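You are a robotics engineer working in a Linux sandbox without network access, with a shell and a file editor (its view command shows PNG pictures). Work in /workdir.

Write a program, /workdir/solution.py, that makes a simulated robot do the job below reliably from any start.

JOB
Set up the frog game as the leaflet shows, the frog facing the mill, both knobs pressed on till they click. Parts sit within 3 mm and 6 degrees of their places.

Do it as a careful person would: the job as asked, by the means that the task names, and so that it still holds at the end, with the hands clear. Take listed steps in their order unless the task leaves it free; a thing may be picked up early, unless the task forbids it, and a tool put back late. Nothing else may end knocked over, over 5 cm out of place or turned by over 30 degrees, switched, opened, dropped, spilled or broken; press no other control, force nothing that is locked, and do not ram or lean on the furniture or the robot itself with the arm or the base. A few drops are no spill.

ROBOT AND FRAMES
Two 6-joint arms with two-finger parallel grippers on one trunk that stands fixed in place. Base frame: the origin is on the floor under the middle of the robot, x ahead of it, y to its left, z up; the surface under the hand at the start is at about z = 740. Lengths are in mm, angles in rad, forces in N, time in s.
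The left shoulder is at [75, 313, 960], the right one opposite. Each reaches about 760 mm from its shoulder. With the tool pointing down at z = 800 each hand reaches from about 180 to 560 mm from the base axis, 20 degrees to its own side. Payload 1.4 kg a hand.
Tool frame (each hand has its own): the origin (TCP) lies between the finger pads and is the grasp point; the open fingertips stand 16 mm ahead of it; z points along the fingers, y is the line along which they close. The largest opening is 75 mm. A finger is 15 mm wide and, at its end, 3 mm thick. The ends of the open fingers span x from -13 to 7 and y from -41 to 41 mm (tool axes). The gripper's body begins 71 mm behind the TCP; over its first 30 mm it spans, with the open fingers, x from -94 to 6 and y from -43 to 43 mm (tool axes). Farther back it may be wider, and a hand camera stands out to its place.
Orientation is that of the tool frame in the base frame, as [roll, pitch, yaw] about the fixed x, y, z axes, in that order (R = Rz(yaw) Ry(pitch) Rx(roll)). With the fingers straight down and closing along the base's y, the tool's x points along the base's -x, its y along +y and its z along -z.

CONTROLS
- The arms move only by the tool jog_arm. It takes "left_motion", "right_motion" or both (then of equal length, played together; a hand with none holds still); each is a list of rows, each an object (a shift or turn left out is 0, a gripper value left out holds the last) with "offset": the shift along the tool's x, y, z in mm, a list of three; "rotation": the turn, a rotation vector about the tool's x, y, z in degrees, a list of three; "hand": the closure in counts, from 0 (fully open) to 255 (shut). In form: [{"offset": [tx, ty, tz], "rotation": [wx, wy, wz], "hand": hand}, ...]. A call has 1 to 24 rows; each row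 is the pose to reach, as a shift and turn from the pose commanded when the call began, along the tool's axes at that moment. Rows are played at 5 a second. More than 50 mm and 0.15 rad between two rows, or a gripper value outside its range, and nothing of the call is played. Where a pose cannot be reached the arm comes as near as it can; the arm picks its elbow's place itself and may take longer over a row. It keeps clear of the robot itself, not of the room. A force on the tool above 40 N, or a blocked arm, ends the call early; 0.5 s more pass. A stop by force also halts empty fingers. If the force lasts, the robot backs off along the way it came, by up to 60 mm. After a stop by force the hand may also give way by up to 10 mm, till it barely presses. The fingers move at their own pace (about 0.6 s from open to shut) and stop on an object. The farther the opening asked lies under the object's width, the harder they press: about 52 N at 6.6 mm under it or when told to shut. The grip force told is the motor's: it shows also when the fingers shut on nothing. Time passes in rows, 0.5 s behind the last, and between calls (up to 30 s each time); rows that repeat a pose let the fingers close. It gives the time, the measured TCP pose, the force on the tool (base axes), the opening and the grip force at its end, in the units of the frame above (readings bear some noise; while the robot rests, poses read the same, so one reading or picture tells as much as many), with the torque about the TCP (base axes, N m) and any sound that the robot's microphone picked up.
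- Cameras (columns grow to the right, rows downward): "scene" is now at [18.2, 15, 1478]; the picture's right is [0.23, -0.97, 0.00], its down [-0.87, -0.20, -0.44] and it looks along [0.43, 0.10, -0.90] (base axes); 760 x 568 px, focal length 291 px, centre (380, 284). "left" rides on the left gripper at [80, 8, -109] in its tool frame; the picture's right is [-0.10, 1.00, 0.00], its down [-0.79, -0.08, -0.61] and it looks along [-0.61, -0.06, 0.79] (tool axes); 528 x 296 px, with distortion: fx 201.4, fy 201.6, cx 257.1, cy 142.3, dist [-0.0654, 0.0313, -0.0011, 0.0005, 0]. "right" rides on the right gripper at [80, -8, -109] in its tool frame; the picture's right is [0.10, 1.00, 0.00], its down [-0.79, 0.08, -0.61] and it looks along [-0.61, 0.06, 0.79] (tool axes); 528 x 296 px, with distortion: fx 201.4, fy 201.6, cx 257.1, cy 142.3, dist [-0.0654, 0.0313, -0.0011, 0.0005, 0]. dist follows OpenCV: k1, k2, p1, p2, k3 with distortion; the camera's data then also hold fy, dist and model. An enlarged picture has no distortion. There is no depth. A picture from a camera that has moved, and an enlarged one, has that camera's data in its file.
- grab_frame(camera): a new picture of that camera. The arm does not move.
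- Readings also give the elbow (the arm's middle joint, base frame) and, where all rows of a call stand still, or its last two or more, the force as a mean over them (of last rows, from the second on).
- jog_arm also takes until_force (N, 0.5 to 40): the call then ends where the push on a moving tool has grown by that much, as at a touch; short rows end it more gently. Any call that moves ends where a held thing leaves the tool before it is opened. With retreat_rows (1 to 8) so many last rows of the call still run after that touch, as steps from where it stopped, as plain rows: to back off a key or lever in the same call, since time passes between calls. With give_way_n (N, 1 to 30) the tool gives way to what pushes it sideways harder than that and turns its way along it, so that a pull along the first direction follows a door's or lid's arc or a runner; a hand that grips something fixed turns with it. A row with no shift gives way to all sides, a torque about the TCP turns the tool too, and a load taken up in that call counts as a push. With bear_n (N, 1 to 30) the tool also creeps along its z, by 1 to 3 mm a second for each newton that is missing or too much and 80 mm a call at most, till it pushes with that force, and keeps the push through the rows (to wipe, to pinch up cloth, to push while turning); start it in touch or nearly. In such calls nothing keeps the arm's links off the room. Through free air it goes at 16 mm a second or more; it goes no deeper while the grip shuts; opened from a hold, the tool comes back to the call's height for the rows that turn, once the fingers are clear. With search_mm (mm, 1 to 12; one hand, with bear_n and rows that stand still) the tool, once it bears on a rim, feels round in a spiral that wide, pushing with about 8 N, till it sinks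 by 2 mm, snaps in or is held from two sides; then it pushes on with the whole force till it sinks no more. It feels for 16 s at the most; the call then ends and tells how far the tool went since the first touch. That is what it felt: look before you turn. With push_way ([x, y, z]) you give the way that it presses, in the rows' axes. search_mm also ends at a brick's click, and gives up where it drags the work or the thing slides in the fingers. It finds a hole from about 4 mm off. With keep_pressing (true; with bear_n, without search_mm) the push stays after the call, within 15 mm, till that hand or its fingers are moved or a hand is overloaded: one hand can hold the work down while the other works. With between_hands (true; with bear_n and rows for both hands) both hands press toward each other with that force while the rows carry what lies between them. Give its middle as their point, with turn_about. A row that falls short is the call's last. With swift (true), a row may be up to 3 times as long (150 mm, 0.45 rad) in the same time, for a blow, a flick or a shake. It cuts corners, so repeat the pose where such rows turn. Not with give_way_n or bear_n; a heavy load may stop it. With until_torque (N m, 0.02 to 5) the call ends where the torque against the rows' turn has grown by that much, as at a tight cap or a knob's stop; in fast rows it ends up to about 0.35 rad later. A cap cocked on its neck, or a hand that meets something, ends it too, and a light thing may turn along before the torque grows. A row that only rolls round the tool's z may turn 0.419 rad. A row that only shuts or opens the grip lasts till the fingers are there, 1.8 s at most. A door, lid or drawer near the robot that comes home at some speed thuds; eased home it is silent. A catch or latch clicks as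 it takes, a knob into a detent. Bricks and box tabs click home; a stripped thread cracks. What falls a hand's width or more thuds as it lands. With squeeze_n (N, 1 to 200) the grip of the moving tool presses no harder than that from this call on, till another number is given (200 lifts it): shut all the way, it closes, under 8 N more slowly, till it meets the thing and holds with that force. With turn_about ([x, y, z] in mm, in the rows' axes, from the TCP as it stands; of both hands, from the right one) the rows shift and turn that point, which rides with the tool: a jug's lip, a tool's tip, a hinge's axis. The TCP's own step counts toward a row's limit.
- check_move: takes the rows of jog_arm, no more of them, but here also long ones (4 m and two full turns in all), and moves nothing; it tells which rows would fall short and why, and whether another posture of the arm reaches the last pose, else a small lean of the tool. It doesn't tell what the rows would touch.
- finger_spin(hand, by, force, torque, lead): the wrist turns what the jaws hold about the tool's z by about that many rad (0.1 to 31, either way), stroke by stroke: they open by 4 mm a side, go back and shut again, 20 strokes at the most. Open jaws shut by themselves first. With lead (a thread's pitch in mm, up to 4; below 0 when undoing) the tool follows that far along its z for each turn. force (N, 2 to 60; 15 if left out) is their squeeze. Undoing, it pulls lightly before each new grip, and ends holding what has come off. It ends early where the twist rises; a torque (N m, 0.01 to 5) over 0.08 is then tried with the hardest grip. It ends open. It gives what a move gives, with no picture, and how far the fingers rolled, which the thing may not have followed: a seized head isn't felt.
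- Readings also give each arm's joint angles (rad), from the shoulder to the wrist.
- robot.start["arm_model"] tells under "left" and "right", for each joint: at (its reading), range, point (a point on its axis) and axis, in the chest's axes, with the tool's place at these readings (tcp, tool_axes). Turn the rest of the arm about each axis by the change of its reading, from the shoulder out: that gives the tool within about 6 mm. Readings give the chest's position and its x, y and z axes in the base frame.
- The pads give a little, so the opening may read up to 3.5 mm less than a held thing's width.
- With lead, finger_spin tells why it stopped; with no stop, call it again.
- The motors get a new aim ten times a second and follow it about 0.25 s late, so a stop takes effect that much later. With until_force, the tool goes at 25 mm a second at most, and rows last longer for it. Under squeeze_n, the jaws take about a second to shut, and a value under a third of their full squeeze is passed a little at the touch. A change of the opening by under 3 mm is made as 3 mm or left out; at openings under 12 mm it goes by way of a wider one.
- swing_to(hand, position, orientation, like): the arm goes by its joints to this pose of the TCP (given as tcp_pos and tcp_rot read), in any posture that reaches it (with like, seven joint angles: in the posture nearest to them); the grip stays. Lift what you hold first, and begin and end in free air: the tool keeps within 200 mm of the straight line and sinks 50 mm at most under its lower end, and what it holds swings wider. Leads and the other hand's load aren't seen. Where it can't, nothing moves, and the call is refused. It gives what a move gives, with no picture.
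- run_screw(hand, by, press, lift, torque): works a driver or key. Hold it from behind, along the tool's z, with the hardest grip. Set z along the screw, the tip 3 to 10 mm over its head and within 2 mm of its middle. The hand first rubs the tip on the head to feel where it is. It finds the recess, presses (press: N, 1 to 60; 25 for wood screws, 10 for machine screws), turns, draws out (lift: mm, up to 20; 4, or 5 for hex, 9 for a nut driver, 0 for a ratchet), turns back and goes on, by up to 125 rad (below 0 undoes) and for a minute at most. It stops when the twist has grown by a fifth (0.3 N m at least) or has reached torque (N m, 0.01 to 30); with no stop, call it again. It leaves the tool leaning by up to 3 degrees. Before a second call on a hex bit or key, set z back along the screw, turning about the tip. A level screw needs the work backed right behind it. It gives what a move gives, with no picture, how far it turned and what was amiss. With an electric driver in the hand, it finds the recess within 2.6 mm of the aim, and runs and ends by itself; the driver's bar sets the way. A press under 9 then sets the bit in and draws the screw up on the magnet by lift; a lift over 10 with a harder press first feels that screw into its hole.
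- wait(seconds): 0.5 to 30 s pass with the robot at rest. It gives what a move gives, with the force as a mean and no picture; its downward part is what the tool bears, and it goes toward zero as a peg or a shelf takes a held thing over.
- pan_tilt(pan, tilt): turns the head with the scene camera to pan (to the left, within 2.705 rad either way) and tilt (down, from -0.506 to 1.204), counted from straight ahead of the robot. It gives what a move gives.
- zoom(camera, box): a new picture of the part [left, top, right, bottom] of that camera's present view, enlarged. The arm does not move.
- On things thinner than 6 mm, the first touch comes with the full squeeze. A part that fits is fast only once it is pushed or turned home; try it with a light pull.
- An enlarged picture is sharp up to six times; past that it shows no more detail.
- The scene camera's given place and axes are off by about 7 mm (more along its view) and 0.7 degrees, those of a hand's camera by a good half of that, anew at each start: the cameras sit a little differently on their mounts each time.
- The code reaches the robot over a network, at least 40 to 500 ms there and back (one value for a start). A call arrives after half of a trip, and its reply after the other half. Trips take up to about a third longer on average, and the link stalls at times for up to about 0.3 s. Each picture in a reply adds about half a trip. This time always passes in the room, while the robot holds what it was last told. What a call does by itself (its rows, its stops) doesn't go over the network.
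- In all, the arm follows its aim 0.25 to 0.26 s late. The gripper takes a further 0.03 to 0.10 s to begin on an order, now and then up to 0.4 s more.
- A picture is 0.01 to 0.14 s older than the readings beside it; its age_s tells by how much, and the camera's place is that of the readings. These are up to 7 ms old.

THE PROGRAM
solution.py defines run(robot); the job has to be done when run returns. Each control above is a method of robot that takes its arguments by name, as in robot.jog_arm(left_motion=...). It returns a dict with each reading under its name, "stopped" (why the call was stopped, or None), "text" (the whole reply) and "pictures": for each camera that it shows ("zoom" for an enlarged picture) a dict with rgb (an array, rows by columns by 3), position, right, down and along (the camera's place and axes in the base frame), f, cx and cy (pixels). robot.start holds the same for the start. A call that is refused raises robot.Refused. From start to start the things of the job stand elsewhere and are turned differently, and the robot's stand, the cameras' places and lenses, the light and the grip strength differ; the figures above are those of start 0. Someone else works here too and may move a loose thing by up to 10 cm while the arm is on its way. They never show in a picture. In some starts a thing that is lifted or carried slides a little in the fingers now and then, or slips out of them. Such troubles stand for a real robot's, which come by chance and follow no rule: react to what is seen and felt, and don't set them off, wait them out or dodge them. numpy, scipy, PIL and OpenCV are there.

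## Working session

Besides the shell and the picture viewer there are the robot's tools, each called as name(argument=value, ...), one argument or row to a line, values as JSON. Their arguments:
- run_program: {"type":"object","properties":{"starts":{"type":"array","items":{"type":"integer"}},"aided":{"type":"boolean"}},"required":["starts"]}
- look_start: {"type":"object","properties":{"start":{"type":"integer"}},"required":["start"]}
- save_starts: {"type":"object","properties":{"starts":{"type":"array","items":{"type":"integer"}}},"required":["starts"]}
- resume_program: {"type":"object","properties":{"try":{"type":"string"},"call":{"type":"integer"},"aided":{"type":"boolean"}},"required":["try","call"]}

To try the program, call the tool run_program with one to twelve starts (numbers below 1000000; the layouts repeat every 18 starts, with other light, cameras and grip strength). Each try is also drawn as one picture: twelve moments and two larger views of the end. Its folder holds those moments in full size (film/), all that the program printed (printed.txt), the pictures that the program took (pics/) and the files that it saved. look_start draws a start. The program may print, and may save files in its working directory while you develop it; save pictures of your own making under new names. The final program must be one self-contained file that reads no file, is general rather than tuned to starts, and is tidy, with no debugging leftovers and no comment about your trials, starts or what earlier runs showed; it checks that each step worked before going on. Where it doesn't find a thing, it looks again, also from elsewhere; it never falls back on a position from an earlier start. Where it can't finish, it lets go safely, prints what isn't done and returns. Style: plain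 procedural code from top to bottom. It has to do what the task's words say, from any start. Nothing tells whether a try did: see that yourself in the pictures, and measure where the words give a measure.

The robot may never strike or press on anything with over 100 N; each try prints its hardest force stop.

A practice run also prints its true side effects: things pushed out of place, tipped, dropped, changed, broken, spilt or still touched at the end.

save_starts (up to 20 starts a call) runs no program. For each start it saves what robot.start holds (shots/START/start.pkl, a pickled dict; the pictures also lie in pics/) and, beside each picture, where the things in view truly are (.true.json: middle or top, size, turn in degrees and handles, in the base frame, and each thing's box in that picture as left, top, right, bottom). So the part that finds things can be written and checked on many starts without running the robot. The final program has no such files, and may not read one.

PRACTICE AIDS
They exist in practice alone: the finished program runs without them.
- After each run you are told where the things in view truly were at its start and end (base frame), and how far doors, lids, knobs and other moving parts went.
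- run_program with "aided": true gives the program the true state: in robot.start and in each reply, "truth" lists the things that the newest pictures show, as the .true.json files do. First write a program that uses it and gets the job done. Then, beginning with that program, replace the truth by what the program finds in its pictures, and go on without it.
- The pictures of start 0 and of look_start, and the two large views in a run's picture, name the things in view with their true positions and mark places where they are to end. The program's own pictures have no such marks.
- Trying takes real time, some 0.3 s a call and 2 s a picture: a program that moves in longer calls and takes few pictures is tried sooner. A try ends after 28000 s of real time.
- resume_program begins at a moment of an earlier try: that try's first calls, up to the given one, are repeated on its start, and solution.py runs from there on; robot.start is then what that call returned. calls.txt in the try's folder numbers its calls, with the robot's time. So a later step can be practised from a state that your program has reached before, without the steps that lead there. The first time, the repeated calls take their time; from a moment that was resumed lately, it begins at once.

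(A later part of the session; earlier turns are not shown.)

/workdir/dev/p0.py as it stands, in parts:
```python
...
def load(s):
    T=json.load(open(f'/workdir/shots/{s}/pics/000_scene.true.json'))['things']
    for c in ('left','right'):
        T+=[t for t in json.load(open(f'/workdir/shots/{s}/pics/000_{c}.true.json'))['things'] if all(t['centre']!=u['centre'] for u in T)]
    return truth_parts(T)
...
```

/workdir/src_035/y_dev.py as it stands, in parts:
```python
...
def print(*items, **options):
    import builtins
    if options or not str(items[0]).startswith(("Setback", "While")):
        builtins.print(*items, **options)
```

```bash
cd /workdir && python dev/final.py solution.py && cp solution.py final_038.py && cp -r src src_038; wc -l solution.py; grep -n "log(\|open(\|pickle\|DEV\|truth\|traceback" solution.py | head; diff final_034.py solution.py
```

```text
unused globals: []
lines 2623 longest 136 over 140: 0
2623 solution.py
1332:        shade = np.log(sample(view["rgb"], project(view, points)[0]).sum(axis=1) + 0.05).reshape(2, 2, 4).mean(axis=1)
333a334,335
>     grips += [((0, y, z), X, 6, 6) for y, z in itertools.product((-122, 122), (12, 40, 68))]
>     grips += [((0, y, 12), X, 6, 6) for y in (-80, -30, 30, 80)]
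340c342,343
<     grips += [((x, y, 30 + 0.116 * x), Z - 0.116 * X, 60 + 0.23 * x, 6) for x in (-70, -45, -20) for y in (-3.7, 3.7)]
---
>     grips += [((x, 0, z), Y, 6, 3) for x, z in ((62, 64), (82, 66), (83, 40), (82, 12), (45, 12), (0, 12), (-45, 12), (-82, 20))]
>     grips += [((x, y, 30 + 0.116 * x), Z - 0.116 * X, 60 + 0.23 * x, 6) for x in (-85, -70, -45, -20, 5) for y in (-3.7, 3.7)]
352,353c355,356
< RACK = solid([box((x - 12, x + 12), ends, (0, 27)) for x in (-60, 60) for ends in ((-78, -54), (-46, -4), (4, 46), (54, 78))]
<              + [box((-48, 48), (y - 6, y + 6), (0, SLOT_FLOOR)) for y in (-68, 68)], 4)
---
> RACK = solid([box((x - 12, x + 12), ends, (0, 22)) for x in (-60, 60) for ends in ((-75, -54), (-46, -4), (4, 46), (54, 75))]
>              + [box((-48, 48), (y - 5, y + 5), (0, SLOT_FLOOR)) for y in (-70, 70)], 4)
1755c1758,1759
<             if elbow_room(spine(giver, joints[0][k]), spine(taker, joints[1][k])) < 8:
---
>             if (elbow_room(spine(giver, joints[0][k]), spine(taker, joints[1][k])) < 8
>                     or clearance(apply(frames[k], part["kind"]["points"]), obstacles(part)) < 20):
2056a2061,2062
>             if ARMS[OTHER[hand]]["part"] is part:
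>                 ARMS[OTHER[hand]]["hold"] = inverse(tool_at(OTHER[hand])) @ seen
2104,2105c2110,2111
< def hand_over(giver, takings):
<     """Holds the part out in mid-air and lets the other hand take it by one of these moves; returns that move."""
---
> def hold_out(giver, takings):
>     """Holds the part out in mid-air where the other hand can take it by one of these moves; returns that move."""
2118,2119c2124,2144
<     grasp(part, plan)
<     arm.update(part=None, leaving=plan["release"])
---
>     return plan
> 
> 
> def hand_over(giver, takings):
>     """Lets the other hand take the held part by one of these moves, in three goes at most; returns that move."""
>     part, taker = ARMS[giver]["part"], OTHER[giver]
>     for goes_left in (2, 1, 0):
>         try:
>             plan = hold_out(giver, takings)
>             grasp(part, plan)
>             break
>         except Setback as setback:
>             if not goes_left or not holds_something(giver):
>                 raise
>             print("Handing over again:", setback)
>             part["pose"] = tool_at(giver) @ ARMS[giver]["hold"]
>             if ARMS[taker]["leaving"]:
>                 back_off(taker)
>             park(taker)
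>             measure_hold(giver, False)
>     ARMS[giver].update(part=None, leaving=plan["release"])
2122c2147
<     measure_hold(plan["hand"], False)
---
>     measure_hold(taker, False)
2185c2210
<         enter(hand, shifted(frame, 27 * Z), shifted(frame, 12 * Z), ORIGIN, [shift * across for shift in (0, 2, -2, 4, -4)])
---
>         enter(hand, shifted(frame, 22 * Z), shifted(frame, 7 * Z), ORIGIN, [shift * across for shift in (0, 2, -2, 4, -4)])
```

run_program(
  starts=[108,109,110,111,112,113,114,115,116,117,118,119],
)

```text
start 108: the program ran to its end; ended at 1255 s after 842 calls; force stops 0; side effects: none; picture: runs/038_start108/film.png
truly, at the start (base frame, mm): tall post middle [511.0, 350.0, 794.0], turned -93.0 degrees; short post middle [396.0, 269.0, 769.0], turned -63.0 degrees; tall post middle [574.0, 432.0, 794.0], turned -84.0 degrees; short post middle [378.0, 405.0, 769.0], turned -110.0 degrees; back panel middle [540.0, 310.0, 792.0], turned 0.0 degrees; side panel middle [540.0, 260.0, 784.0], turned 0.0 degrees; side panel middle [540.0, 210.0, 784.0], turned 0.0 degrees; cast frog middle [655.0, -268.0, 773.0], turned -99.0 degrees; mill frame middle [560.0, -236.0, 763.0], turned -128.0 degrees; paddle wheel middle [446.0, -243.0, 753.0], turned -56.0 degrees; bridge middle [603.0, -369.0, 767.0], turned -104.0 degrees; bridge middle [496.0, -341.0, 767.0], turned -119.0 degrees; post knob middle [375.0, -271.0, 754.0], turned -117.0 degrees; post knob middle [387.0, -341.0, 754.0], turned -69.0 degrees
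truly, at the end (base frame, mm): tall post middle [648.0, -158.0, 812.0], turned 180.0 degrees; short post middle [444.0, -156.0, 787.0], turned 180.0 degrees; tall post middle [651.0, 126.0, 812.0], turned -90.0 degrees; short post middle [447.0, 128.0, 787.0], turned 180.0 degrees; back panel middle [649.0, -15.0, 821.0], turned -90.0 degrees; side panel middle [549.0, 127.0, 813.0], turned 0.0 degrees; side panel middle [546.0, -156.0, 813.0], turned -1.0 degrees; cast frog middle [587.0, -15.0, 798.0], turned -91.0 degrees; mill frame middle [490.0, -14.0, 788.0], turned -90.0 degrees; paddle wheel middle [490.0, -15.0, 799.0], turned 90.0 degrees; bridge middle [507.0, -100.0, 792.0], turned -90.0 degrees; bridge middle [509.0, 71.0, 792.0], turned -90.0 degrees; post knob middle [651.0, 126.0, 871.0], turned -69.0 degrees; post knob middle [648.0, -158.0, 871.0], turned -58.0 degrees
Setback: the frog is no longer where it was seen
The frog game is set up.

start 109: the program ran to its end; ended at 946 s after 788 calls; force stops 0; side effects: none; picture: runs/038_start109/film.png
truly, at the start (base frame, mm): tall post middle [740.0, 301.0, 794.0], turned -92.0 degrees; short post middle [493.0, 390.0, 769.0], turned -63.0 degrees; tall post middle [612.0, 429.0, 794.0], turned -84.0 degrees; short post middle [496.0, 443.0, 769.0], turned -58.0 degrees; back panel middle [540.0, 310.0, 792.0], turned 0.0 degrees; side panel middle [540.0, 260.0, 784.0], turned 0.0 degrees; side panel middle [540.0, 210.0, 784.0], turned 0.0 degrees; cast frog middle [649.0, -259.0, 773.0], turned -64.0 degrees; mill frame middle [512.0, -231.0, 763.0], turned -101.0 degrees; paddle wheel middle [401.0, -246.0, 753.0], turned -55.0 degrees; bridge middle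 [599.0, -355.0, 767.0], turned -110.0 degrees; bridge middle [506.0, -380.0, 767.0], turned -76.0 degrees; post knob middle [409.0, -313.0, 754.0], turned -106.0 degrees; post knob middle [535.0, -460.0, 754.0], turned -73.0 degrees
truly, at the end (base frame, mm): tall post middle [651.0, -157.0, 812.0], turned 180.0 degrees; short post middle [447.0, -156.0, 787.0], turned -90.0 degrees; tall post middle [652.0, 127.0, 812.0], turned -90.0 degrees; short post middle [448.0, 128.0, 787.0], turned 180.0 degrees; back panel middle [651.0, -16.0, 821.0], turned -90.0 degrees; side panel middle [550.0, 128.0, 813.0], turned 0.0 degrees; side panel middle [548.0, -157.0, 813.0], turned 0.0 degrees; cast frog middle [589.0, -15.0, 798.0], turned -91.0 degrees; mill frame middle [492.0, -15.0, 788.0], turned -90.0 degrees; paddle wheel middle [492.0, -15.0, 799.0], turned 90.0 degrees; bridge middle [509.0, -101.0, 792.0], turned -91.0 degrees; bridge middle [510.0, 71.0, 792.0], turned 90.0 degrees; post knob middle [652.0, 127.0, 871.0], turned -43.0 degrees; post knob middle [651.0, -157.0, 871.0], turned -25.0 degrees
The frog game is set up.

start 110: the program ran to its end; ended at 1038 s after 821 calls; force stops 0; side effects: none; picture: runs/038_start110/film.png
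truly, at the start (base frame, mm): tall post middle [622.0, 449.0, 794.0], turned -83.0 degrees; short post middle [436.0, 345.0, 769.0], turned -125.0 degrees; tall post middle [625.0, 345.0, 794.0], turned -61.0 degrees; short post middle [350.0, 361.0, 769.0], turned -65.0 degrees; back panel middle [540.0, 310.0, 792.0], turned 0.0 degrees; side panel middle [540.0, 260.0, 784.0], turned 0.0 degrees; side panel middle [540.0, 210.0, 784.0], turned 0.0 degrees; cast frog middle [635.0, -230.0, 773.0], turned -109.0 degrees; mill frame middle [541.0, -276.0, 763.0], turned -83.0 degrees; paddle wheel middle [333.0, -255.0, 753.0], turned -66.0 degrees; bridge middle [620.0, -313.0, 767.0], turned -88.0 degrees; bridge middle [533.0, -422.0, 767.0], turned -120.0 degrees; post knob middle [459.0, -219.0, 754.0], turned -103.0 degrees; post knob middle [426.0, -451.0, 754.0], turned -72.0 degrees
truly, at the end (base frame, mm): tall post middle [650.0, 131.0, 812.0], turned -90.0 degrees; short post middle [446.0, 130.0, 787.0], turned -180.0 degrees; tall post middle [651.0, -153.0, 812.0], turned -90.0 degrees; short post middle [447.0, -153.0, 787.0], turned -180.0 degrees; back panel middle [651.0, -11.0, 821.0], turned -90.0 degrees; side panel middle [548.0, 131.0, 813.0], turned 0.0 degrees; side panel middle [549.0, -153.0, 813.0], turned 0.0 degrees; cast frog middle [588.0, -11.0, 798.0], turned -90.0 degrees; mill frame middle [491.0, -12.0, 788.0], turned -90.0 degrees; paddle wheel middle [491.0, -14.0, 799.0], turned 91.0 degrees; bridge middle [508.0, 74.0, 792.0], turned -90.0 degrees; bridge middle [509.0, -98.0, 792.0], turned -90.0 degrees; post knob middle [650.0, 131.0, 871.0], turned -34.0 degrees; post knob middle [651.0, -153.0, 871.0], turned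 -33.0 degrees
The frog game is set up.

start 111: the program ran to its end; ended at 1530 s after 887 calls; force stops 0; side effects: none; picture: runs/038_start111/film.png
truly, at the start (base frame, mm): tall post middle [766.0, 260.0, 794.0], turned -87.0 degrees; short post middle [494.0, 357.0, 769.0], turned -112.0 degrees; tall post middle [565.0, 352.0, 794.0], turned -70.0 degrees; short post middle [306.0, 268.0, 769.0], turned -114.0 degrees; back panel middle [540.0, 310.0, 792.0], turned 0.0 degrees; side panel middle [540.0, 260.0, 784.0], turned 0.0 degrees; side panel middle [540.0, 210.0, 784.0], turned 0.0 degrees; cast frog middle [636.0, -280.0, 773.0], turned -99.0 degrees; mill frame middle [503.0, -255.0, 763.0], turned -129.0 degrees; paddle wheel middle [326.0, -151.0, 753.0], turned -58.0 degrees; bridge middle [613.0, -382.0, 767.0], turned -116.0 degrees; bridge middle [516.0, -346.0, 767.0], turned -117.0 degrees; post knob middle [398.0, -359.0, 754.0], turned -114.0 degrees; post knob middle [310.0, -398.0, 754.0], turned -98.0 degrees; game board middle [550.0, -15.0, 757.0], turned -90.0 degrees
truly, at the end (base frame, mm): tall post middle [654.0, -159.0, 812.0], turned 180.0 degrees; short post middle [451.0, 126.0, 787.0], turned 90.0 degrees; tall post middle [655.0, 125.0, 812.0], turned 180.0 degrees; short post middle [450.0, -158.0, 787.0], turned 180.0 degrees; back panel middle [654.0, -17.0, 821.0], turned -90.0 degrees; side panel middle [552.0, 126.0, 813.0], turned 0.0 degrees; side panel middle [551.0, -159.0, 813.0], turned 0.0 degrees; cast frog middle [591.0, -17.0, 798.0], turned -90.0 degrees; mill frame middle [494.0, -16.0, 788.0], turned -90.0 degrees; paddle wheel middle [494.0, -15.0, 799.0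], turned -90.0 degrees; bridge middle [512.0, -102.0, 792.0], turned -91.0 degrees; bridge middle [513.0, 69.0, 792.0], turned -90.0 degrees; post knob middle [655.0, 125.0, 871.0], turned -27.0 degrees; post knob middle [654.0, -159.0, 871.0], turned -71.0 degrees
Setback: the arm stopped: stopped in row 6 (right hand): the held thing left the tool; the commanded pose is now the measured one
The frog game is set up.

start 112: the program ran to its end; ended at 1107 s after 924 calls; force stops 0; side effects: none; picture: runs/038_start112/film.png
truly, at the start (base frame, mm): tall post middle [774.0, 344.0, 794.0], turned -83.0 degrees; short post middle [376.0, 341.0, 769.0], turned -102.0 degrees; tall post middle [566.0, 438.0, 794.0], turned -58.0 degrees; short post middle [516.0, 399.0, 769.0], turned -56.0 degrees; back panel middle [540.0, 310.0, 792.0], turned 0.0 degrees; side panel middle [540.0, 260.0, 784.0], turned 0.0 degrees; side panel middle [540.0, 210.0, 784.0], turned 0.0 degrees; cast frog middle [626.0, -287.0, 773.0], turned -48.0 degrees; mill frame middle [491.0, -252.0, 763.0], turned -70.0 degrees; paddle wheel middle [363.0, -272.0, 753.0], turned -94.0 degrees; bridge middle [702.0, -397.0, 767.0], turned -115.0 degrees; bridge middle [515.0, -339.0, 767.0], turned -61.0 degrees; post knob middle [522.0, -413.0, 754.0], turned -107.0 degrees; post knob middle [321.0, -390.0, 754.0], turned -63.0 degrees
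truly, at the end (base frame, mm): tall post middle [650.0, -158.0, 812.0], turned 180.0 degrees; short post middle [447.0, -157.0, 787.0], turned 180.0 degrees; tall post middle [651.0, 127.0, 812.0], turned -90.0 degrees; short post middle [447.0, 127.0, 787.0], turned 180.0 degrees; back panel middle [651.0, -15.0, 821.0], turned -90.0 degrees; side panel middle [549.0, 127.0, 813.0], turned 0.0 degrees; side panel middle [548.0, -157.0, 813.0], turned 0.0 degrees; cast frog middle [588.0, -16.0, 798.0], turned -90.0 degrees; mill frame middle [491.0, -16.0, 788.0], turned -90.0 degrees; paddle wheel middle [492.0, -14.0, 799.0], turned -90.0 degrees; bridge middle [509.0, -101.0, 792.0], turned -91.0 degrees; bridge middle [509.0, 71.0, 792.0], turned 90.0 degrees; post knob middle [650.0, -158.0, 871.0], turned -77.0 degrees; post knob middle [651.0, 127.0, 871.0], turned 50.0 degrees
Setback: the mill is no longer where it was seen
The frog game is set up.

start 113: the program ran to its end; ended at 1012 s after 843 calls; force stops 0; side effects: none; picture: runs/038_start113/film.png
truly, at the start (base frame, mm): tall post middle [681.0, 415.0, 794.0], turned -108.0 degrees; short post middle [497.0, 376.0, 769.0], turned -115.0 degrees; tall post middle [678.0, 361.0, 794.0], turned -113.0 degrees; short post middle [330.0, 342.0, 769.0], turned -121.0 degrees; back panel middle [540.0, 310.0, 792.0], turned 0.0 degrees; side panel middle [540.0, 260.0, 784.0], turned 0.0 degrees; side panel middle [540.0, 210.0, 784.0], turned 0.0 degrees; cast frog middle [673.0, -249.0, 773.0], turned -85.0 degrees; mill frame middle [562.0, -241.0, 763.0], turned -83.0 degrees; paddle wheel middle [453.0, -271.0, 753.0], turned -57.0 degrees; bridge middle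 [597.0, -348.0, 767.0], turned -103.0 degrees; bridge middle [503.0, -427.0, 767.0], turned -116.0 degrees; post knob middle [460.0, -348.0, 754.0], turned -98.0 degrees; post knob middle [332.0, -378.0, 754.0], turned -57.0 degrees
truly, at the end (base frame, mm): tall post middle [647.0, 128.0, 812.0], turned -90.0 degrees; short post middle [443.0, 128.0, 787.0], turned 90.0 degrees; tall post middle [647.0, -156.0, 812.0], turned -180.0 degrees; short post middle [443.0, -156.0, 787.0], turned 179.0 degrees; back panel middle [646.0, -14.0, 821.0], turned -90.0 degrees; side panel middle [545.0, 128.0, 813.0], turned 0.0 degrees; side panel middle [545.0, -157.0, 813.0], turned 0.0 degrees; cast frog middle [584.0, -14.0, 798.0], turned -90.0 degrees; mill frame middle [487.0, -15.0, 788.0], turned -90.0 degrees; paddle wheel middle [486.0, -14.0, 799.0], turned 90.0 degrees; bridge middle [505.0, 71.0, 792.0], turned -90.0 degrees; bridge middle [505.0, -100.0, 792.0], turned -90.0 degrees; post knob middle [647.0, 128.0, 871.0], turned -40.0 degrees; post knob middle [647.0, -156.0, 871.0], turned -31.0 degrees
Setback: the arm stopped: stopped in row 17 (left hand): the held thing left the tool; the commanded pose is now the measured one
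The frog game is set up.

start 114: the program ran to its end; ended at 1429 s after 896 calls; force stops 0; side effects: none; picture: runs/038_start114/film.png
truly, at the start (base frame, mm): tall post middle [550.0, 440.0, 794.0], turned -119.0 degrees; short post middle [542.0, 391.0, 769.0], turned -110.0 degrees; tall post middle [483.0, 351.0, 794.0], turned -60.0 degrees; short post middle [482.0, 413.0, 769.0], turned -84.0 degrees; back panel middle [540.0, 310.0, 792.0], turned 0.0 degrees; side panel middle [540.0, 260.0, 784.0], turned 0.0 degrees; side panel middle [540.0, 210.0, 784.0], turned 0.0 degrees; cast frog middle [697.0, -275.0, 773.0], turned -82.0 degrees; mill frame middle [495.0, -282.0, 763.0], turned -118.0 degrees; paddle wheel middle [330.0, -224.0, 753.0], turned -105.0 degrees; bridge middle [689.0, -408.0, 767.0], turned -83.0 degrees; bridge middle [499.0, -398.0, 767.0], turned -79.0 degrees; post knob middle [573.0, -324.0, 754.0], turned -109.0 degrees; post knob middle [311.0, -369.0, 754.0], turned -50.0 degrees
truly, at the end (base frame, mm): tall post middle [651.0, 128.0, 812.0], turned -180.0 degrees; short post middle [448.0, 127.0, 787.0], turned -180.0 degrees; tall post middle [652.0, -156.0, 812.0], turned -90.0 degrees; short post middle [448.0, -156.0, 787.0], turned -180.0 degrees; back panel middle [651.0, -14.0, 821.0], turned -90.0 degrees; side panel middle [549.0, 128.0, 813.0], turned 0.0 degrees; side panel middle [550.0, -156.0, 813.0], turned 0.0 degrees; cast frog middle [589.0, -14.0, 798.0], turned -90.0 degrees; mill frame middle [492.0, -15.0, 788.0], turned -90.0 degrees; paddle wheel middle [492.0, -16.0, 799.0], turned -90.0 degrees; bridge middle [510.0, -101.0, 792.0], turned -90.0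 degrees; bridge middle [510.0, 71.0, 792.0], turned 90.0 degrees; post knob middle [651.0, 128.0, 871.0], turned -25.0 degrees; post knob middle [652.0, -156.0, 871.0], turned -7.0 degrees
The frog game is set up.

start 115: the program ran to its end; ended at 1061 s after 864 calls; force stops 0; side effects: none; picture: runs/038_start115/film.png
truly, at the start (base frame, mm): tall post middle [575.0, 448.0, 794.0], turned -112.0 degrees; short post middle [362.0, 332.0, 769.0], turned -85.0 degrees; tall post middle [542.0, 367.0, 794.0], turned -107.0 degrees; short post middle [418.0, 430.0, 769.0], turned -94.0 degrees; back panel middle [540.0, 310.0, 792.0], turned 0.0 degrees; side panel middle [540.0, 260.0, 784.0], turned 0.0 degrees; side panel middle [540.0, 210.0, 784.0], turned 0.0 degrees; cast frog middle [613.0, -287.0, 773.0], turned -73.0 degrees; mill frame middle [478.0, -280.0, 763.0], turned -95.0 degrees; paddle wheel middle [361.0, -227.0, 753.0], turned -69.0 degrees; bridge middle [736.0, -356.0, 767.0], turned -111.0 degrees; bridge middle [580.0, -399.0, 767.0], turned -98.0 degrees; post knob middle [411.0, -304.0, 754.0], turned -63.0 degrees; post knob middle [488.0, -353.0, 754.0], turned -81.0 degrees; game board middle [550.0, -15.0, 757.0], turned -90.0 degrees
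truly, at the end (base frame, mm): tall post middle [652.0, 126.0, 812.0], turned -90.0 degrees; short post middle [447.0, -156.0, 787.0], turned 180.0 degrees; tall post middle [652.0, -158.0, 812.0], turned 180.0 degrees; short post middle [448.0, 127.0, 787.0], turned 180.0 degrees; back panel middle [652.0, -16.0, 821.0], turned -90.0 degrees; side panel middle [551.0, 127.0, 813.0], turned 0.0 degrees; side panel middle [549.0, -157.0, 813.0], turned 0.0 degrees; cast frog middle [589.0, -15.0, 798.0], turned -91.0 degrees; mill frame middle [493.0, -15.0, 788.0], turned -90.0 degrees; paddle wheel middle [493.0, -15.0, 799.0], turned 90.0 degrees; bridge middle [510.0, -101.0, 792.0], turned -90.0 degrees; bridge middle [510.0, 71.0, 792.0], turned -90.0 degrees; post knob middle [652.0, 126.0, 871.0], turned 5.0 degrees; post knob middle [652.0, -158.0, 871.0], turned -72.0 degrees
The frog game is set up.

start 116: the program ran to its end; ended at 1315 s after 859 calls; force stops 0; side effects: none; picture: runs/038_start116/film.png
truly, at the start (base frame, mm): tall post middle [727.0, 298.0, 794.0], turned -62.0 degrees; short post middle [451.0, 344.0, 769.0], turned -74.0 degrees; tall post middle [662.0, 369.0, 794.0], turned -57.0 degrees; short post middle [325.0, 377.0, 769.0], turned -53.0 degrees; back panel middle [540.0, 310.0, 792.0], turned 0.0 degrees; side panel middle [540.0, 260.0, 784.0], turned 0.0 degrees; side panel middle [540.0, 210.0, 784.0], turned 0.0 degrees; cast frog middle [670.0, -276.0, 773.0], turned -103.0 degrees; mill frame middle [580.0, -290.0, 763.0], turned -113.0 degrees; paddle wheel middle [412.0, -228.0, 753.0], turned -88.0 degrees; bridge middle [673.0, -400.0, 767.0], turned -90.0 degrees; bridge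 middle [587.0, -377.0, 767.0], turned -58.0 degrees; post knob middle [512.0, -301.0, 754.0], turned -99.0 degrees; post knob middle [440.0, -460.0, 754.0], turned -91.0 degrees
truly, at the end (base frame, mm): tall post middle [654.0, -156.0, 812.0], turned -180.0 degrees; short post middle [450.0, -157.0, 787.0], turned -90.0 degrees; tall post middle [652.0, 128.0, 812.0], turned -90.0 degrees; short post middle [448.0, 126.0, 787.0], turned -179.0 degrees; back panel middle [653.0, -14.0, 821.0], turned -90.0 degrees; side panel middle [550.0, 127.0, 813.0], turned 0.0 degrees; side panel middle [552.0, -157.0, 813.0], turned 0.0 degrees; cast frog middle [591.0, -15.0, 798.0], turned -90.0 degrees; mill frame middle [494.0, -15.0, 788.0], turned -90.0 degrees; paddle wheel middle [493.0, -16.0, 799.0], turned -90.0 degrees; bridge middle [512.0, -101.0, 792.0], turned -89.0 degrees; bridge middle [511.0, 70.0, 792.0], turned 90.0 degrees; post knob middle [652.0, 128.0, 871.0], turned -25.0 degrees; post knob middle [654.0, -156.0, 871.0], turned -52.0 degrees
Setback: the knob is no longer where it was seen
The frog game is set up.

start 117: the program ran to its end; ended at 1292 s after 846 calls; force stops 0; side effects: none; picture: runs/038_start117/film.png
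truly, at the start (base frame, mm): tall post middle [608.0, 370.0, 794.0], turned -116.0 degrees; short post middle [461.0, 368.0, 769.0], turned -102.0 degrees; tall post middle [637.0, 435.0, 794.0], turned -95.0 degrees; short post middle [320.0, 318.0, 769.0], turned -101.0 degrees; back panel middle [540.0, 310.0, 792.0], turned 0.0 degrees; side panel middle [540.0, 260.0, 784.0], turned 0.0 degrees; side panel middle [540.0, 210.0, 784.0], turned 0.0 degrees; cast frog middle [660.0, -245.0, 773.0], turned -98.0 degrees; mill frame middle [550.0, -234.0, 763.0], turned -85.0 degrees; paddle wheel middle [346.0, -187.0, 753.0], turned -62.0 degrees; bridge middle [698.0, -344.0, 767.0], turned -134.0 degrees; bridge middle [543.0, -373.0, 767.0], turned -57.0 degrees; post knob middle [341.0, -335.0, 754.0], turned -100.0 degrees; post knob middle [468.0, -415.0, 754.0], turned -119.0 degrees
truly, at the end (base frame, mm): tall post middle [656.0, -156.0, 812.0], turned -180.0 degrees; short post middle [450.0, 128.0, 787.0], turned 90.0 degrees; tall post middle [654.0, 128.0, 812.0], turned -90.0 degrees; short post middle [451.0, -156.0, 787.0], turned -180.0 degrees; back panel middle [655.0, -13.0, 821.0], turned -90.0 degrees; side panel middle [551.0, 128.0, 813.0], turned 0.0 degrees; side panel middle [552.0, -156.0, 813.0], turned 0.0 degrees; cast frog middle [592.0, -14.0, 798.0], turned -90.0 degrees; mill frame middle [495.0, -15.0, 788.0], turned -90.0 degrees; paddle wheel middle [494.0, -16.0, 799.0], turned 90.0 degrees; bridge middle [514.0, -100.0, 792.0], turned -90.0 degrees; bridge middle [513.0, 71.0, 792.0], turned 90.0 degrees; post knob middle [654.0, 128.0, 871.0], turned -83.0 degrees; post knob middle [656.0, -156.0, 871.0], turned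 -88.0 degrees
The frog game is set up.

start 118: the program ran to its end; ended at 1399 s after 1034 calls; force stops 0; side effects: none; picture: runs/038_start118/film.png
truly, at the start (base frame, mm): tall post middle [729.0, 373.0, 794.0], turned -58.0 degrees; short post middle [372.0, 348.0, 769.0], turned -120.0 degrees; tall post middle [629.0, 411.0, 794.0], turned -54.0 degrees; short post middle [473.0, 447.0, 769.0], turned -118.0 degrees; back panel middle [540.0, 310.0, 792.0], turned 0.0 degrees; side panel middle [540.0, 260.0, 784.0], turned 0.0 degrees; side panel middle [540.0, 210.0, 784.0], turned 0.0 degrees; cast frog middle [687.0, -242.0, 773.0], turned -82.0 degrees; mill frame middle [523.0, -235.0, 763.0], turned -118.0 degrees; paddle wheel middle [386.0, -239.0, 753.0], turned -97.0 degrees; bridge middle [620.0, -383.0, 767.0], turned -59.0 degrees; bridge middle [517.0, -360.0, 767.0], turned -117.0 degrees; post knob middle [425.0, -316.0, 754.0], turned -89.0 degrees; post knob middle [357.0, -408.0, 754.0], turned -123.0 degrees
truly, at the end (base frame, mm): tall post middle [651.0, -157.0, 812.0], turned 180.0 degrees; short post middle [447.0, -156.0, 787.0], turned 180.0 degrees; tall post middle [652.0, 127.0, 812.0], turned 180.0 degrees; short post middle [448.0, 127.0, 787.0], turned 180.0 degrees; back panel middle [652.0, -15.0, 821.0], turned -90.0 degrees; side panel middle [550.0, 127.0, 813.0], turned 0.0 degrees; side panel middle [548.0, -156.0, 813.0], turned 0.0 degrees; cast frog middle [589.0, -15.0, 798.0], turned -90.0 degrees; mill frame middle [492.0, -15.0, 788.0], turned -90.0 degrees; paddle wheel middle [491.0, -14.0, 799.0], turned -91.0 degrees; bridge middle [510.0, -101.0, 792.0],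 turned 90.0 degrees; bridge middle [510.0, 71.0, 792.0], turned -90.0 degrees; post knob middle [652.0, 127.0, 871.0], turned -18.0 degrees; post knob middle [651.0, -157.0, 871.0], turned -68.0 degrees
Setback: the arm stopped: stopped in row 6 (left hand): the held thing left the tool; the commanded pose is now the measured one
Setback: the tall post is no longer where it was seen
Setback: the tall post is no longer where it was seen
The frog game is set up.

start 119: the program ran to its end; ended at 1344 s after 822 calls; force stops 0; side effects: none; picture: runs/038_start119/film.png
truly, at the start (base frame, mm): tall post middle [700.0, 276.0, 794.0], turned -66.0 degrees; short post middle [432.0, 348.0, 769.0], turned -73.0 degrees; tall post middle [643.0, 344.0, 794.0], turned -89.0 degrees; short post middle [443.0, 452.0, 769.0], turned -107.0 degrees; back panel middle [540.0, 310.0, 792.0], turned 0.0 degrees; side panel middle [540.0, 260.0, 784.0], turned 0.0 degrees; side panel middle [540.0, 210.0, 784.0], turned 0.0 degrees; cast frog middle [633.0, -252.0, 773.0], turned -64.0 degrees; mill frame middle [509.0, -269.0, 763.0], turned -126.0 degrees; paddle wheel middle [390.0, -158.0, 753.0], turned -76.0 degrees; bridge middle [750.0, -291.0, 767.0], turned -128.0 degrees; bridge middle [575.0, -422.0, 767.0], turned -102.0 degrees; post knob middle [314.0, -262.0, 754.0], turned -96.0 degrees; post knob middle [516.0, -405.0, 754.0], turned -77.0 degrees; game board middle [550.0, -15.0, 757.0], turned -90.0 degrees
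truly, at the end (base frame, mm): tall post middle [653.0, -158.0, 812.0], turned -180.0 degrees; short post middle [449.0, -157.0, 787.0], turned 0.0 degrees; tall post middle [653.0, 127.0, 812.0], turned -90.0 degrees; short post middle [449.0, 127.0, 787.0], turned 180.0 degrees; back panel middle [652.0, -16.0, 821.0], turned -90.0 degrees; side panel middle [551.0, 127.0, 813.0], turned 0.0 degrees; side panel middle [551.0, -157.0, 813.0], turned 0.0 degrees; cast frog middle [590.0, -15.0, 798.0], turned -90.0 degrees; mill frame middle [493.0, -15.0, 788.0], turned -90.0 degrees; paddle wheel middle [494.0, -15.0, 799.0], turned -90.0 degrees; bridge middle [511.0, -101.0, 792.0], turned -90.0 degrees; bridge middle [511.0, 70.0, 792.0], turned -90.0 degrees; post knob middle [653.0, 127.0, 871.0], turned -117.0 degrees; post knob middle [653.0, -158.0, 871.0], turned -31.0 degrees
The frog game is set up.
```

```bash
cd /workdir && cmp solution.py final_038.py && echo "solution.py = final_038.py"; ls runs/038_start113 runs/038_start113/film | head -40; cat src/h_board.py
```

```text
solution.py = final_038.py
runs/038_start113:
calls.txt
film
film.png
pics
printed.txt
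solution.py

runs/038_start113/film:
00_0s.png
01_30s.png
02_70s.png
03_105s.png
04_150s.png
05_218s.png
06_346s.png
07_485s.png
08_631s.png
09_741s.png
10_869s.png
11_1012s.png

# ---------------------------------------------------------------- getting ready, and sliding the board

WORK_X = 375.0  # with the board's middle here, the arms reach its back posts
# Poses from which the left hand's camera looks at the board to learn the arm's errors: (x, y, z) from the board, yaw, lean.
LOOKS = [((-200, 175, 150), -2.0, 0.4), ((-140, 255, 170), -1.9, -0.4), ((-270, 45, 100), -1.5, -0.2), ((-200, 45, 110), 0.5, -0.3),
         ((-120, 95, 100), 0.4, 0.9), ((30, 35, 110), -0.3, 0.7), ((50, 245, 170), -1.0, 0.8)]


def get_ready(robot):
    pictures = robot.start["pictures"]
    WORLD.clear()
    WORLD.update({"robot": robot, "heard": "", "scene error": np.eye(4),
                  "gains": {name: grey_gains(view_of(pictures[name])) for name in pictures}})
    for hand in SIDES:
        ARMS[hand] = {"doubt": np.diag(ERROR_SIZE ** 2), "sightings": [], "sag": np.zeros(6), "pan": 0.0, "lead": 0.0,
                      "part": None, "leaving": None, "watching": False}
    take_readings(robot.start)
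    for hand, arm in ARMS.items():
        view = view_of(pictures[hand])
        arm["mount"] = {"pose": inverse(arm["read"]) @ view["pose"], "f": 0.97 * view["f"],
                        "centre": view["centre"], "size": view["size"]}
        set_errors(hand, ERROR_MEAN)
        hold_still(hand)
    PARTS[:] = [{"name": name, "kind": kind, "pose": None, "place": None, "unsure": False, "chosen": False, "put off": 0,
                 "clicked": False, "tried": []} for name, kind in KINDS.items() for _ in kind["places"]]


def survey():
    """Finds the board, which also puts the scene camera's pose right, and the parts."""
    for hand in SIDES:
        park(hand)
    for pan, tilt in ((0.0, 1.03), (0.15, 0.92), (-0.15, 1.12)):
        WORLD["robot"].pan_tilt(pan=pan, tilt=tilt)
        WORLD["overview"] = dict(view_of(WORLD["robot"].grab_frame(camera="scene")["pictures"]["scene"]), camera="scene")
        seen = find_board(scene_view(None))
        if seen is not None:
            WORLD["board"] = WORLD["home"] = pose((seen[0, 3], seen[1, 3], TABLE + BOARD_HEIGHT), rot_z(heading(seen)))
            WORLD["scene error"] = WORLD["board"] @ inverse(seen)
            WORLD["overview"]["pose"] = WORLD["scene error"] @ WORLD["overview"]["pose"]
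            find_leaflet()
            find_parts(scene_view(None))
            return
    raise Setback("the board is not to be seen")


def learn_arm(hand):
    """Shows the board to the hand's camera from several sides, to learn how the arm's readings err."""
    side = SIDES[hand]
    for offset, yaw, lean in LOOKS:
        tool = upright_tool(WORLD["board"][:3, 3] + np.multiply(offset, (1, side, 1)), side * yaw, lean)
        if reach(hand, tool)[1] > 5:
            travel(hand, tool, WIDEST)
            sight_board(hand)
    park(hand)


def slide_board(goal, grips):
    """Slides the board to the goal in strokes; grips holds the tools' poses in the board's frame.

    The wrists are soft, so each arm is told the force it has to bring, which grows while the board lags.
    The board sticks when it is nudged, so all strokes are long ones.
    """
    way = unit(goal[:3, 3] - WORLD["board"][:3, 3])
    forces = dict.fromkeys(SIDES, 5.0)
    for _ in range(12):
        before = WORLD["board"]
        twist = twist_between(before, goal)
        left = twist[:3] @ way
        if left < 5:
            break
        boards = [motion(twist * share, before[:3, 3]) @ before for share in np.linspace(0, 1 / np.ceil(left / 50), 4)]
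        aims = {hand: paced(hand, [pushing(hand, board @ grips[hand], forces[hand] * way) for board in boards], 6) for hand in SIDES}
        count = max(map(len, aims.values()))
        play({hand: [rows[(k + 1) * len(rows) // count - 1 if k else 0] for k in range(count)] for hand, rows in aims.items()})
        gone = np.mean([(tool_at(hand) - before @ grips[hand])[:3, 3] @ way for hand in SIDES])
        move_board(shifted(before, gone * way))
        follow_board(3)
        for hand in SIDES:
            place = (WORLD["board"] @ grips[hand])[:3, 3]
            log("slide", hand, forces[hand], ARMS[hand]["force"], twist_between(WORLD["board"] @ grips[hand], tool_at(hand)) * [1, 1, 1, 57, 57, 57])
            miss = place - tool_at(hand)[:3, 3]
            if np.linalg.norm(miss) > 20:
                raise Setback("the %s hand slipped off the board" % hand)
            if abs(miss[2]) > 4:
                rates = joint_rates(hand, ARMS[hand]["joints"])
                ARMS[hand]["sag"] = ARMS[hand]["sag"] + np.linalg.solve(rates, np.r_[miss * Z, ORIGIN])
            forces[hand] += np.clip(0.2 * ((boards[-1] @ grips[hand])[:3, 3] - place) @ way, -3, 3)
    play({hand: paced(hand, [pushing(hand, WORLD["board"] @ grips[hand])], 6) for hand in SIDES})


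def reach_for_board(grips, opening, back):
    """Brings both hands down to their grips on the board, this much short of them."""
    for hand in SIDES:
        travel(hand, shifted(WORLD["board"] @ grips[hand], back + 55 * Z), opening)
        sight_board(hand)
    follow_board()
    for hand in SIDES:
        tool = shifted(WORLD["board"] @ grips[hand], back)
        move(hand, [shifted(tool, 28 * Z)])
        settle(hand, shifted(tool, 28 * Z))
        move(hand, [shifted(tool, 16 * Z)], 8)
        settle(hand, shifted(tool, 16 * Z))
        move(hand, [tool], 6)


def leave_board(back):
    tools = {hand: shifted(tool_at(hand), back) for hand in SIDES}
    play({hand: paced(hand, straight(hand, [tool, shifted(tool, 60 * Z)]), 10) for hand, tool in tools.items()})
    for hand in SIDES:
        park(hand)


def pull_board():
    """Draws the board toward the robot by the front walls of its two front post sockets."""
    grips = {hand: upright_tool((3.7 - BOARD_HALF[0], side * (POST_Y + 4), 0), -side * np.pi / 2, 0.3) @ pose((-2, 0, -6.5))
             for hand, side in SIDES.items()}
    reach_for_board(grips, 22, 0 * X)
    for hand in SIDES:
        set_fingers(hand, 0)
        log("pinch", ARMS[hand]["opening"])
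    try:
        if not all(3 < arm["opening"] < 11 for arm in ARMS.values()):
            raise Setback("the fingers missed the board's wall")
        slide_board(shifted(WORLD["home"], (WORK_X - WORLD["home"][0, 3]) * X), grips)
    finally:
        for hand in SIDES:
            set_fingers(hand, 22)
        leave_board(0 * X)


def board_is_home():
    return np.linalg.norm((WORLD["board"] - WORLD["home"])[:3, 3]) < 20


def push_board():
    """Pushes the board back to where it lay, with shut fingers on its front face."""
    grips = {hand: pose((-BOARD_HALF[0] - 2.5, side * 135, -22), rot_y(-0.22)) @ upright_tool((0, 0, 0), -side * np.pi / 2, 0.15)
             @ pose((-2, 0, -16)) for hand, side in SIDES.items()}
    reach_for_board(grips, 0, -7 * X)
    try:
        slide_board(WORLD["home"], grips)
    finally:
        leave_board(-10 * X)
```

View /workdir/runs/038_start113/film.png

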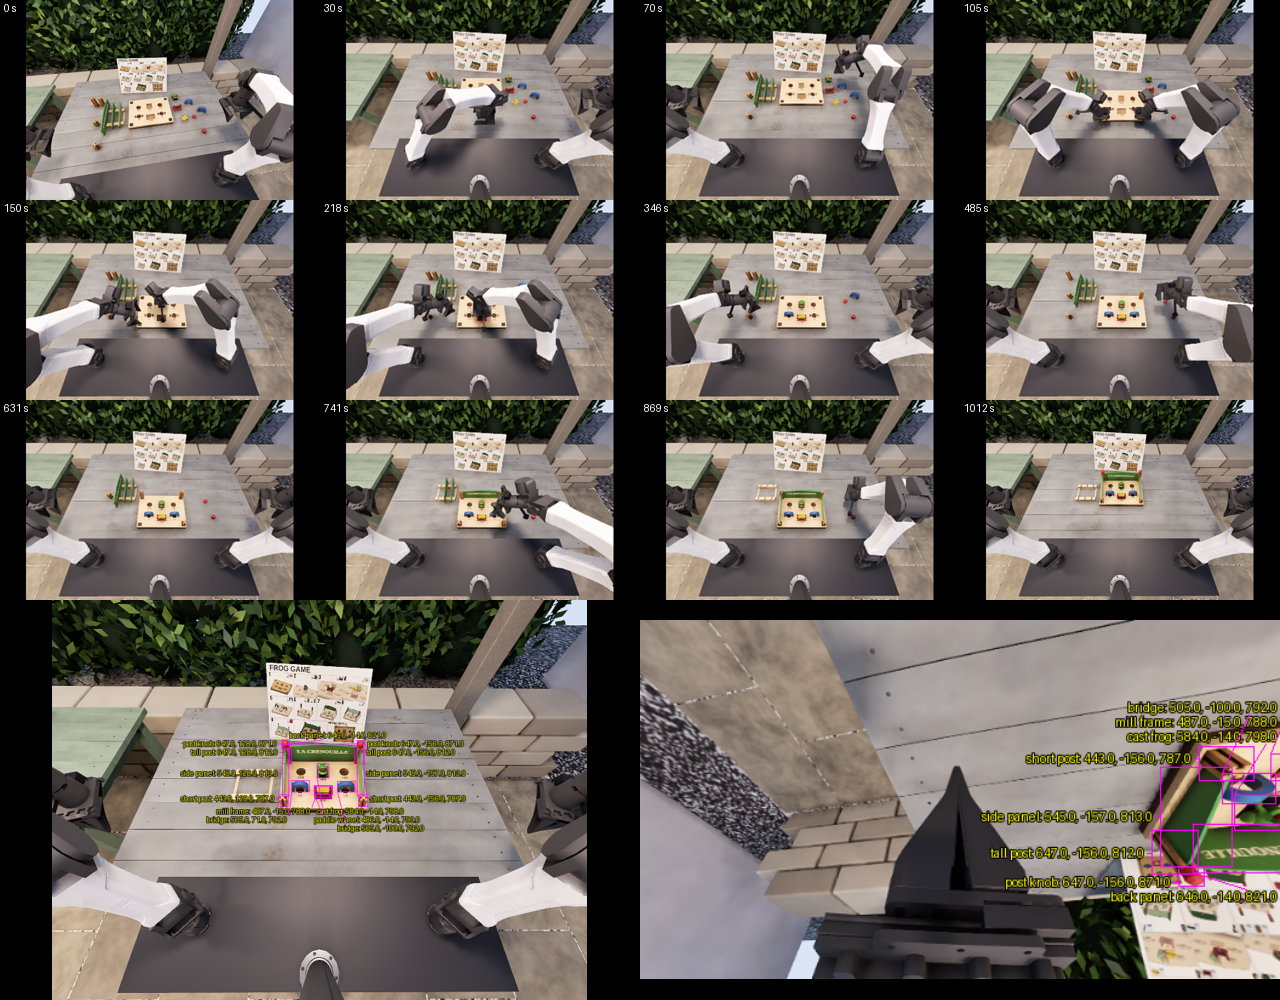

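```bash
cd /workdir && ls start0 start0/pics shots | head -40; ls shots/0 shots/0/pics 2>/dev/null; python - <<'E'
import json,glob
names=set();keys=set()
for f in glob.glob('/workdir/shots/*/pics/*.true.json'):
    d=json.load(open(f))
    items=d if isinstance(d,list) else d.get('things',d)
    if isinstance(d,dict): keys|=set(d)
    for t in items:
        if isinstance(t,dict): names.add(t.get('name')); keys|=set(t)
print(names,keys)
E
```

```text
shots:
0
1
10
11
12
13
14
15
16
17
2
3
4
5
6
7
8
9

start0:
pics

start0/pics:
000_left.json
000_left.png
000_right.json
000_right.png
000_scene.json
000_scene.png
shots/0:
pics
start.pkl

shots/0/pics:
000_left.json
000_left.png
000_left.true.json
000_right.json
000_right.png
000_right.true.json
000_scene.json
000_scene.png
000_scene.true.json
{'mill frame', 'paddle wheel', 'side panel', 'post knob', 'cast frog', 'tall post', 'back panel', 'game board', 'bridge', 'short post'} {'name', 'size', 'time_s', 'box', 'tilt', 'centre', 'foot_top_z', 'things', 'yaw'}
```

View /workdir/start0/pics/000_scene.png

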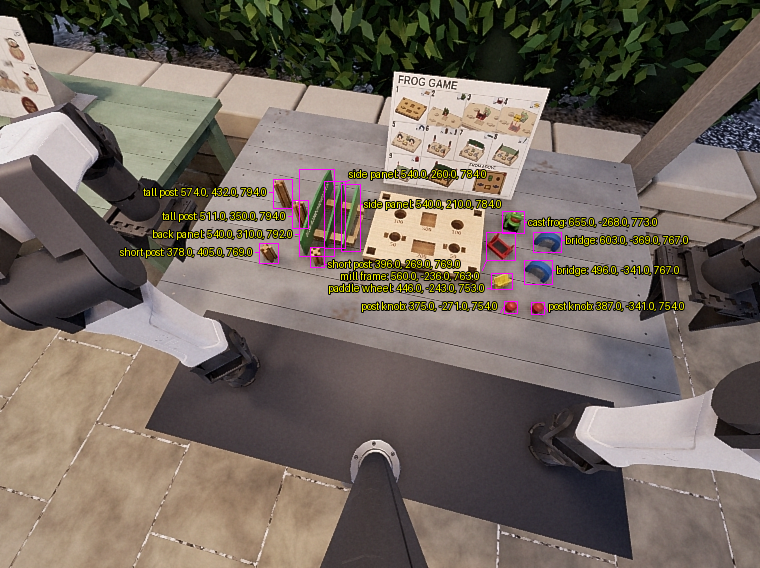

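```bash
cd /workdir && cat > dev/m038.py <<'E'
import numpy as np
# true end middles (x, y) of run 038: 2 tall, 2 short, back, 2 sides, frog, mill, wheel, 2 bridges, 2 knobs
D={108:"648 -158 651 126 444 -156 447 128 649 -15 546 -156 549 127 587 -15 490 -14 490 -15 507 -100 509 71 648 -158 651 126",
109:"651 -157 652 127 447 -156 448 128 651 -16 548 -157 550 128 589 -15 492 -15 492 -15 509 -101 510 71 651 -157 652 127",
110:"651 -153 650 131 447 -153 446 130 651 -11 549 -153 548 131 588 -11 491 -12 491 -14 509 -98 508 74 651 -153 650 131",
111:"654 -159 655 125 450 -158 451 126 654 -17 551 -159 552 126 591 -17 494 -16 494 -15 512 -102 513 69 654 -159 655 125",
112:"650 -158 651 127 447 -157 447 127 651 -15 548 -157 549 127 588 -16 491 -16 492 -14 509 -101 509 71 650 -158 651 127",
113:"647 -156 647 128 443 -156 443 128 646 -14 545 -157 545 128 584 -14 487 -15 486 -14 505 -100 505 71 647 -156 647 128",
114:"652 -156 651 128 448 -156 448 127 651 -14 550 -156 549 128 589 -14 492 -15 492 -16 510 -101 510 71 652 -156 651 128",
115:"652 -158 652 126 447 -156 448 127 652 -16 549 -157 551 127 589 -15 493 -15 493 -15 510 -101 510 71 652 -158 652 126",
116:"654 -156 652 128 450 -157 448 126 653 -14 552 -157 550 127 591 -15 494 -15 493 -16 512 -101 511 70 654 -156 652 128",
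117:"656 -156 654 128 451 -156 450 128 655 -13 552 -156 551 128 592 -14 495 -15 494 -16 514 -100 513 71 656 -156 654 128",
118:"651 -157 652 127 447 -156 448 127 652 -15 548 -156 550 127 589 -15 492 -15 491 -14 510 -101 510 71 651 -157 652 127",
119:"653 -158 653 127 449 -157 449 127 652 -16 551 -157 551 127 590 -15 493 -15 494 -15 511 -101 511 70 653 -158 653 127"}
P=np.array([(102,-142),(102,142),(-102,-142),(-102,142),(102,0),(0,-142),(0,142),(39,0),(-58,0),(-58,0),(-40,-86),(-40,86),(102,-142),(102,142)],float)
for s,t in D.items():
    q=np.array(t.split(),float).reshape(-1,2); a=q-q.mean(0); b=P-P.mean(0)
    th=np.arctan2((b[:,0]*a[:,1]-b[:,1]*a[:,0]).sum(),(a*b).sum()); R=np.array([[np.cos(th),-np.sin(th)],[np.sin(th),np.cos(th)]])
    o=q.mean(0)-R@P.mean(0)
    print(s,'board off',(o-(550,-15)).round(1),'deg',round(np.degrees(th),2),'worst on board',np.linalg.norm(q-o-P@R.T,axis=1).max().round(1),'worst on table',np.linalg.norm(q-(550,-15)-P,axis=1).max().round(1))
E
python dev/m038.py; grep -n "def follow_board" -B1 -A22 src/f_see.py; grep -n "def move_board" -A10 src/f_see.py; grep -n "def sight_board" -A32 src/f_see.py
```

```text
108 board off [-2.4  0.2] deg -0.58 worst on board 1.1 worst on table 4.1
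109 board off [-0.5  0.2] deg -0.25 worst on board 0.9 worst on table 2.0
110 board off [-1.4  3.5] deg 0.25 worst on board 2.2 worst on table 4.5
111 board off [ 2.2 -1.5] deg -0.25 worst on board 1.2 worst on table 3.6
112 board off [-1.1 -0.2] deg -0.14 worst on board 1.5 worst on table 2.2
113 board off [-5.1  0.8] deg 0.03 worst on board 0.9 worst on table 6.1
114 board off [-0.3  0.5] deg 0.19 worst on board 1.4 worst on table 1.4
115 board off [ 0.1 -0.2] deg -0.22 worst on board 1.0 worst on table 1.4
116 board off [1.2 0.1] deg 0.42 worst on board 0.9 worst on table 2.2
117 board off [2.7 0.7] deg 0.28 worst on board 1.6 worst on table 4.1
118 board off [-0.4  0.3] deg -0.2 worst on board 1.3 worst on table 2.2
119 board off [ 1.  -0.3] deg -0.05 worst on board 1.2 worst on table 2.0
383-
384:def follow_board(spread=1.5):
385-    """Notes where the board now lies. Where its own edges do not tell, a watching hand makes way and the large parts on it help."""
386-    frame, bodies = WORLD["board"], [(BOARD, WORLD["board"])]
387-    for shift in np.multiply(spread, (1, 3.5, 12, 42)):
388-        view = scene_view(apply(frame, BOARD["corners"]), 20 + 2 * shift)
389-        others = [body for body in in_the_way(view, {}) if all(body[0] is not shape for shape, _ in bodies)]
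390-        twist, _, share, _ = fit(view, bodies, others, spread_of((shift, shift, 0.02), (0.005, 0.005, shift / 3)), frame[:3, 3])
391-        log("follow board", frame[:3, 3] + twist[:3], np.degrees(heading(frame) + twist[5]), share)
392-        if share > 0.6:
393-            move_board(pose(frame[:3, 3] + twist[:3] * (1, 1, 0), rot_z(heading(frame) + twist[5])))
394-            return
395-        bodies[1:] = [bodies_of(part)[0] for part in PARTS if part["place"] is not None and part["name"] in ("mill", "back panel")]
396-        for hand in SIDES:
397-            if ARMS[hand]["watching"]:
398-                park(hand)
399-    raise Setback("the board was lost from sight")
400-
401-
402-def look_over():
403-    """Brings all poses up to date; a part that is not where it was is looked for anew."""
404-    follow_board()
405-    view = scene_view(None)
406-    for part in known_parts():
377:def move_board(frame):
378-    for part in PARTS:
379-        if part["place"] is not None:
380-            part["pose"] = frame @ inverse(WORLD["board"]) @ part["pose"]
381-    WORLD["board"] = frame
382-
383-
384-def follow_board(spread=1.5):
385-    """Notes where the board now lies. Where its own edges do not tell, a watching hand makes way and the large parts on it help."""
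386-    frame, bodies = WORLD["board"], [(BOARD, WORLD["board"])]
387-    for shift in np.multiply(spread, (1, 3.5, 12, 42)):
104:def sight_board(hand):
105-    """Learns the arm's errors from its camera's view of the board; returns whether the board was made out."""
106-    arm, view = ARMS[hand], dict(ARMS[hand]["mount"], pose=hand_camera(hand), camera=hand)
107-    points = np.vstack([seen_edges(view, landmarks(), index, in_the_way(view), 30)[0] for index in range(len(landmarks()))])
108-    if len(points) < 10 or unit((view["pose"] - WORLD["board"])[:3, 3])[2] < 0.2:
109-        return False
110-    view = hand_view(hand, points if len(arm["sightings"]) > 3 else None, 40)
111-    joints, errors = arm["joints"], arm["errors"]
112-    torques = gravity_torques(hand, joints)
113-    expected = camera_at(hand, joints, errors, torques)
114-    rates = np.column_stack([twist_between(expected, camera_at(hand, joints, errors + step, torques)) * 100
115-                             for step in np.diag(ERROR_SIZE / 100)])
116-    unexplained = spread_of(0.5, 0.12) ** 2
117-    doubt = rates @ (arm["doubt"] / np.outer(ERROR_SIZE, ERROR_SIZE)) @ rates.T + unexplained
118-    spread = np.linalg.cholesky(doubt) * (1.3 if len(arm["sightings"]) < 2 else 2.5)
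119-    twist, scatter, share, _ = fit(view, landmarks(), in_the_way(view), spread, expected[:3, 3])
120-    shift = motion(twist, expected[:3, 3])
121-    keep_picture("sight", view, [(s, shift @ f) for s, f in landmarks()], in_the_way(view))
122-    log("sight", hand, share, twist_between(expected, inverse(shift) @ expected) * [1, 1, 1, 57, 57, 57], np.sqrt(np.diag(scatter)[:3]))
123-    if share < 0.5:
124-        return False
125-    arm["sightings"].append((joints, torques, inverse(shift) @ expected, scatter, rates))
126-    # The newest sighting counts most, so that the errors are right where the arm now is.
127-    weights = [np.linalg.inv(seen[3] + unexplained * (0.1 if seen is arm["sightings"][-1] else 1)) for seen in arm["sightings"]]
128-    knowledge = np.eye(len(errors)) + sum(seen[4].T @ weight @ seen[4] for seen, weight in zip(arm["sightings"], weights))
129-    for _ in range(3):
130-        pull = sum(seen[4].T @ weight @ twist_between(camera_at(hand, seen[0], errors, seen[1]), seen[2])
131-                   for seen, weight in zip(arm["sightings"], weights))
132-        errors = errors + ERROR_SIZE * np.linalg.solve(knowledge, pull - (errors - ERROR_MEAN) / ERROR_SIZE)
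133-    arm["doubt"] = np.linalg.inv(knowledge) * np.outer(ERROR_SIZE, ERROR_SIZE)
134-    set_errors(hand, errors)
135-    return True
136-
```

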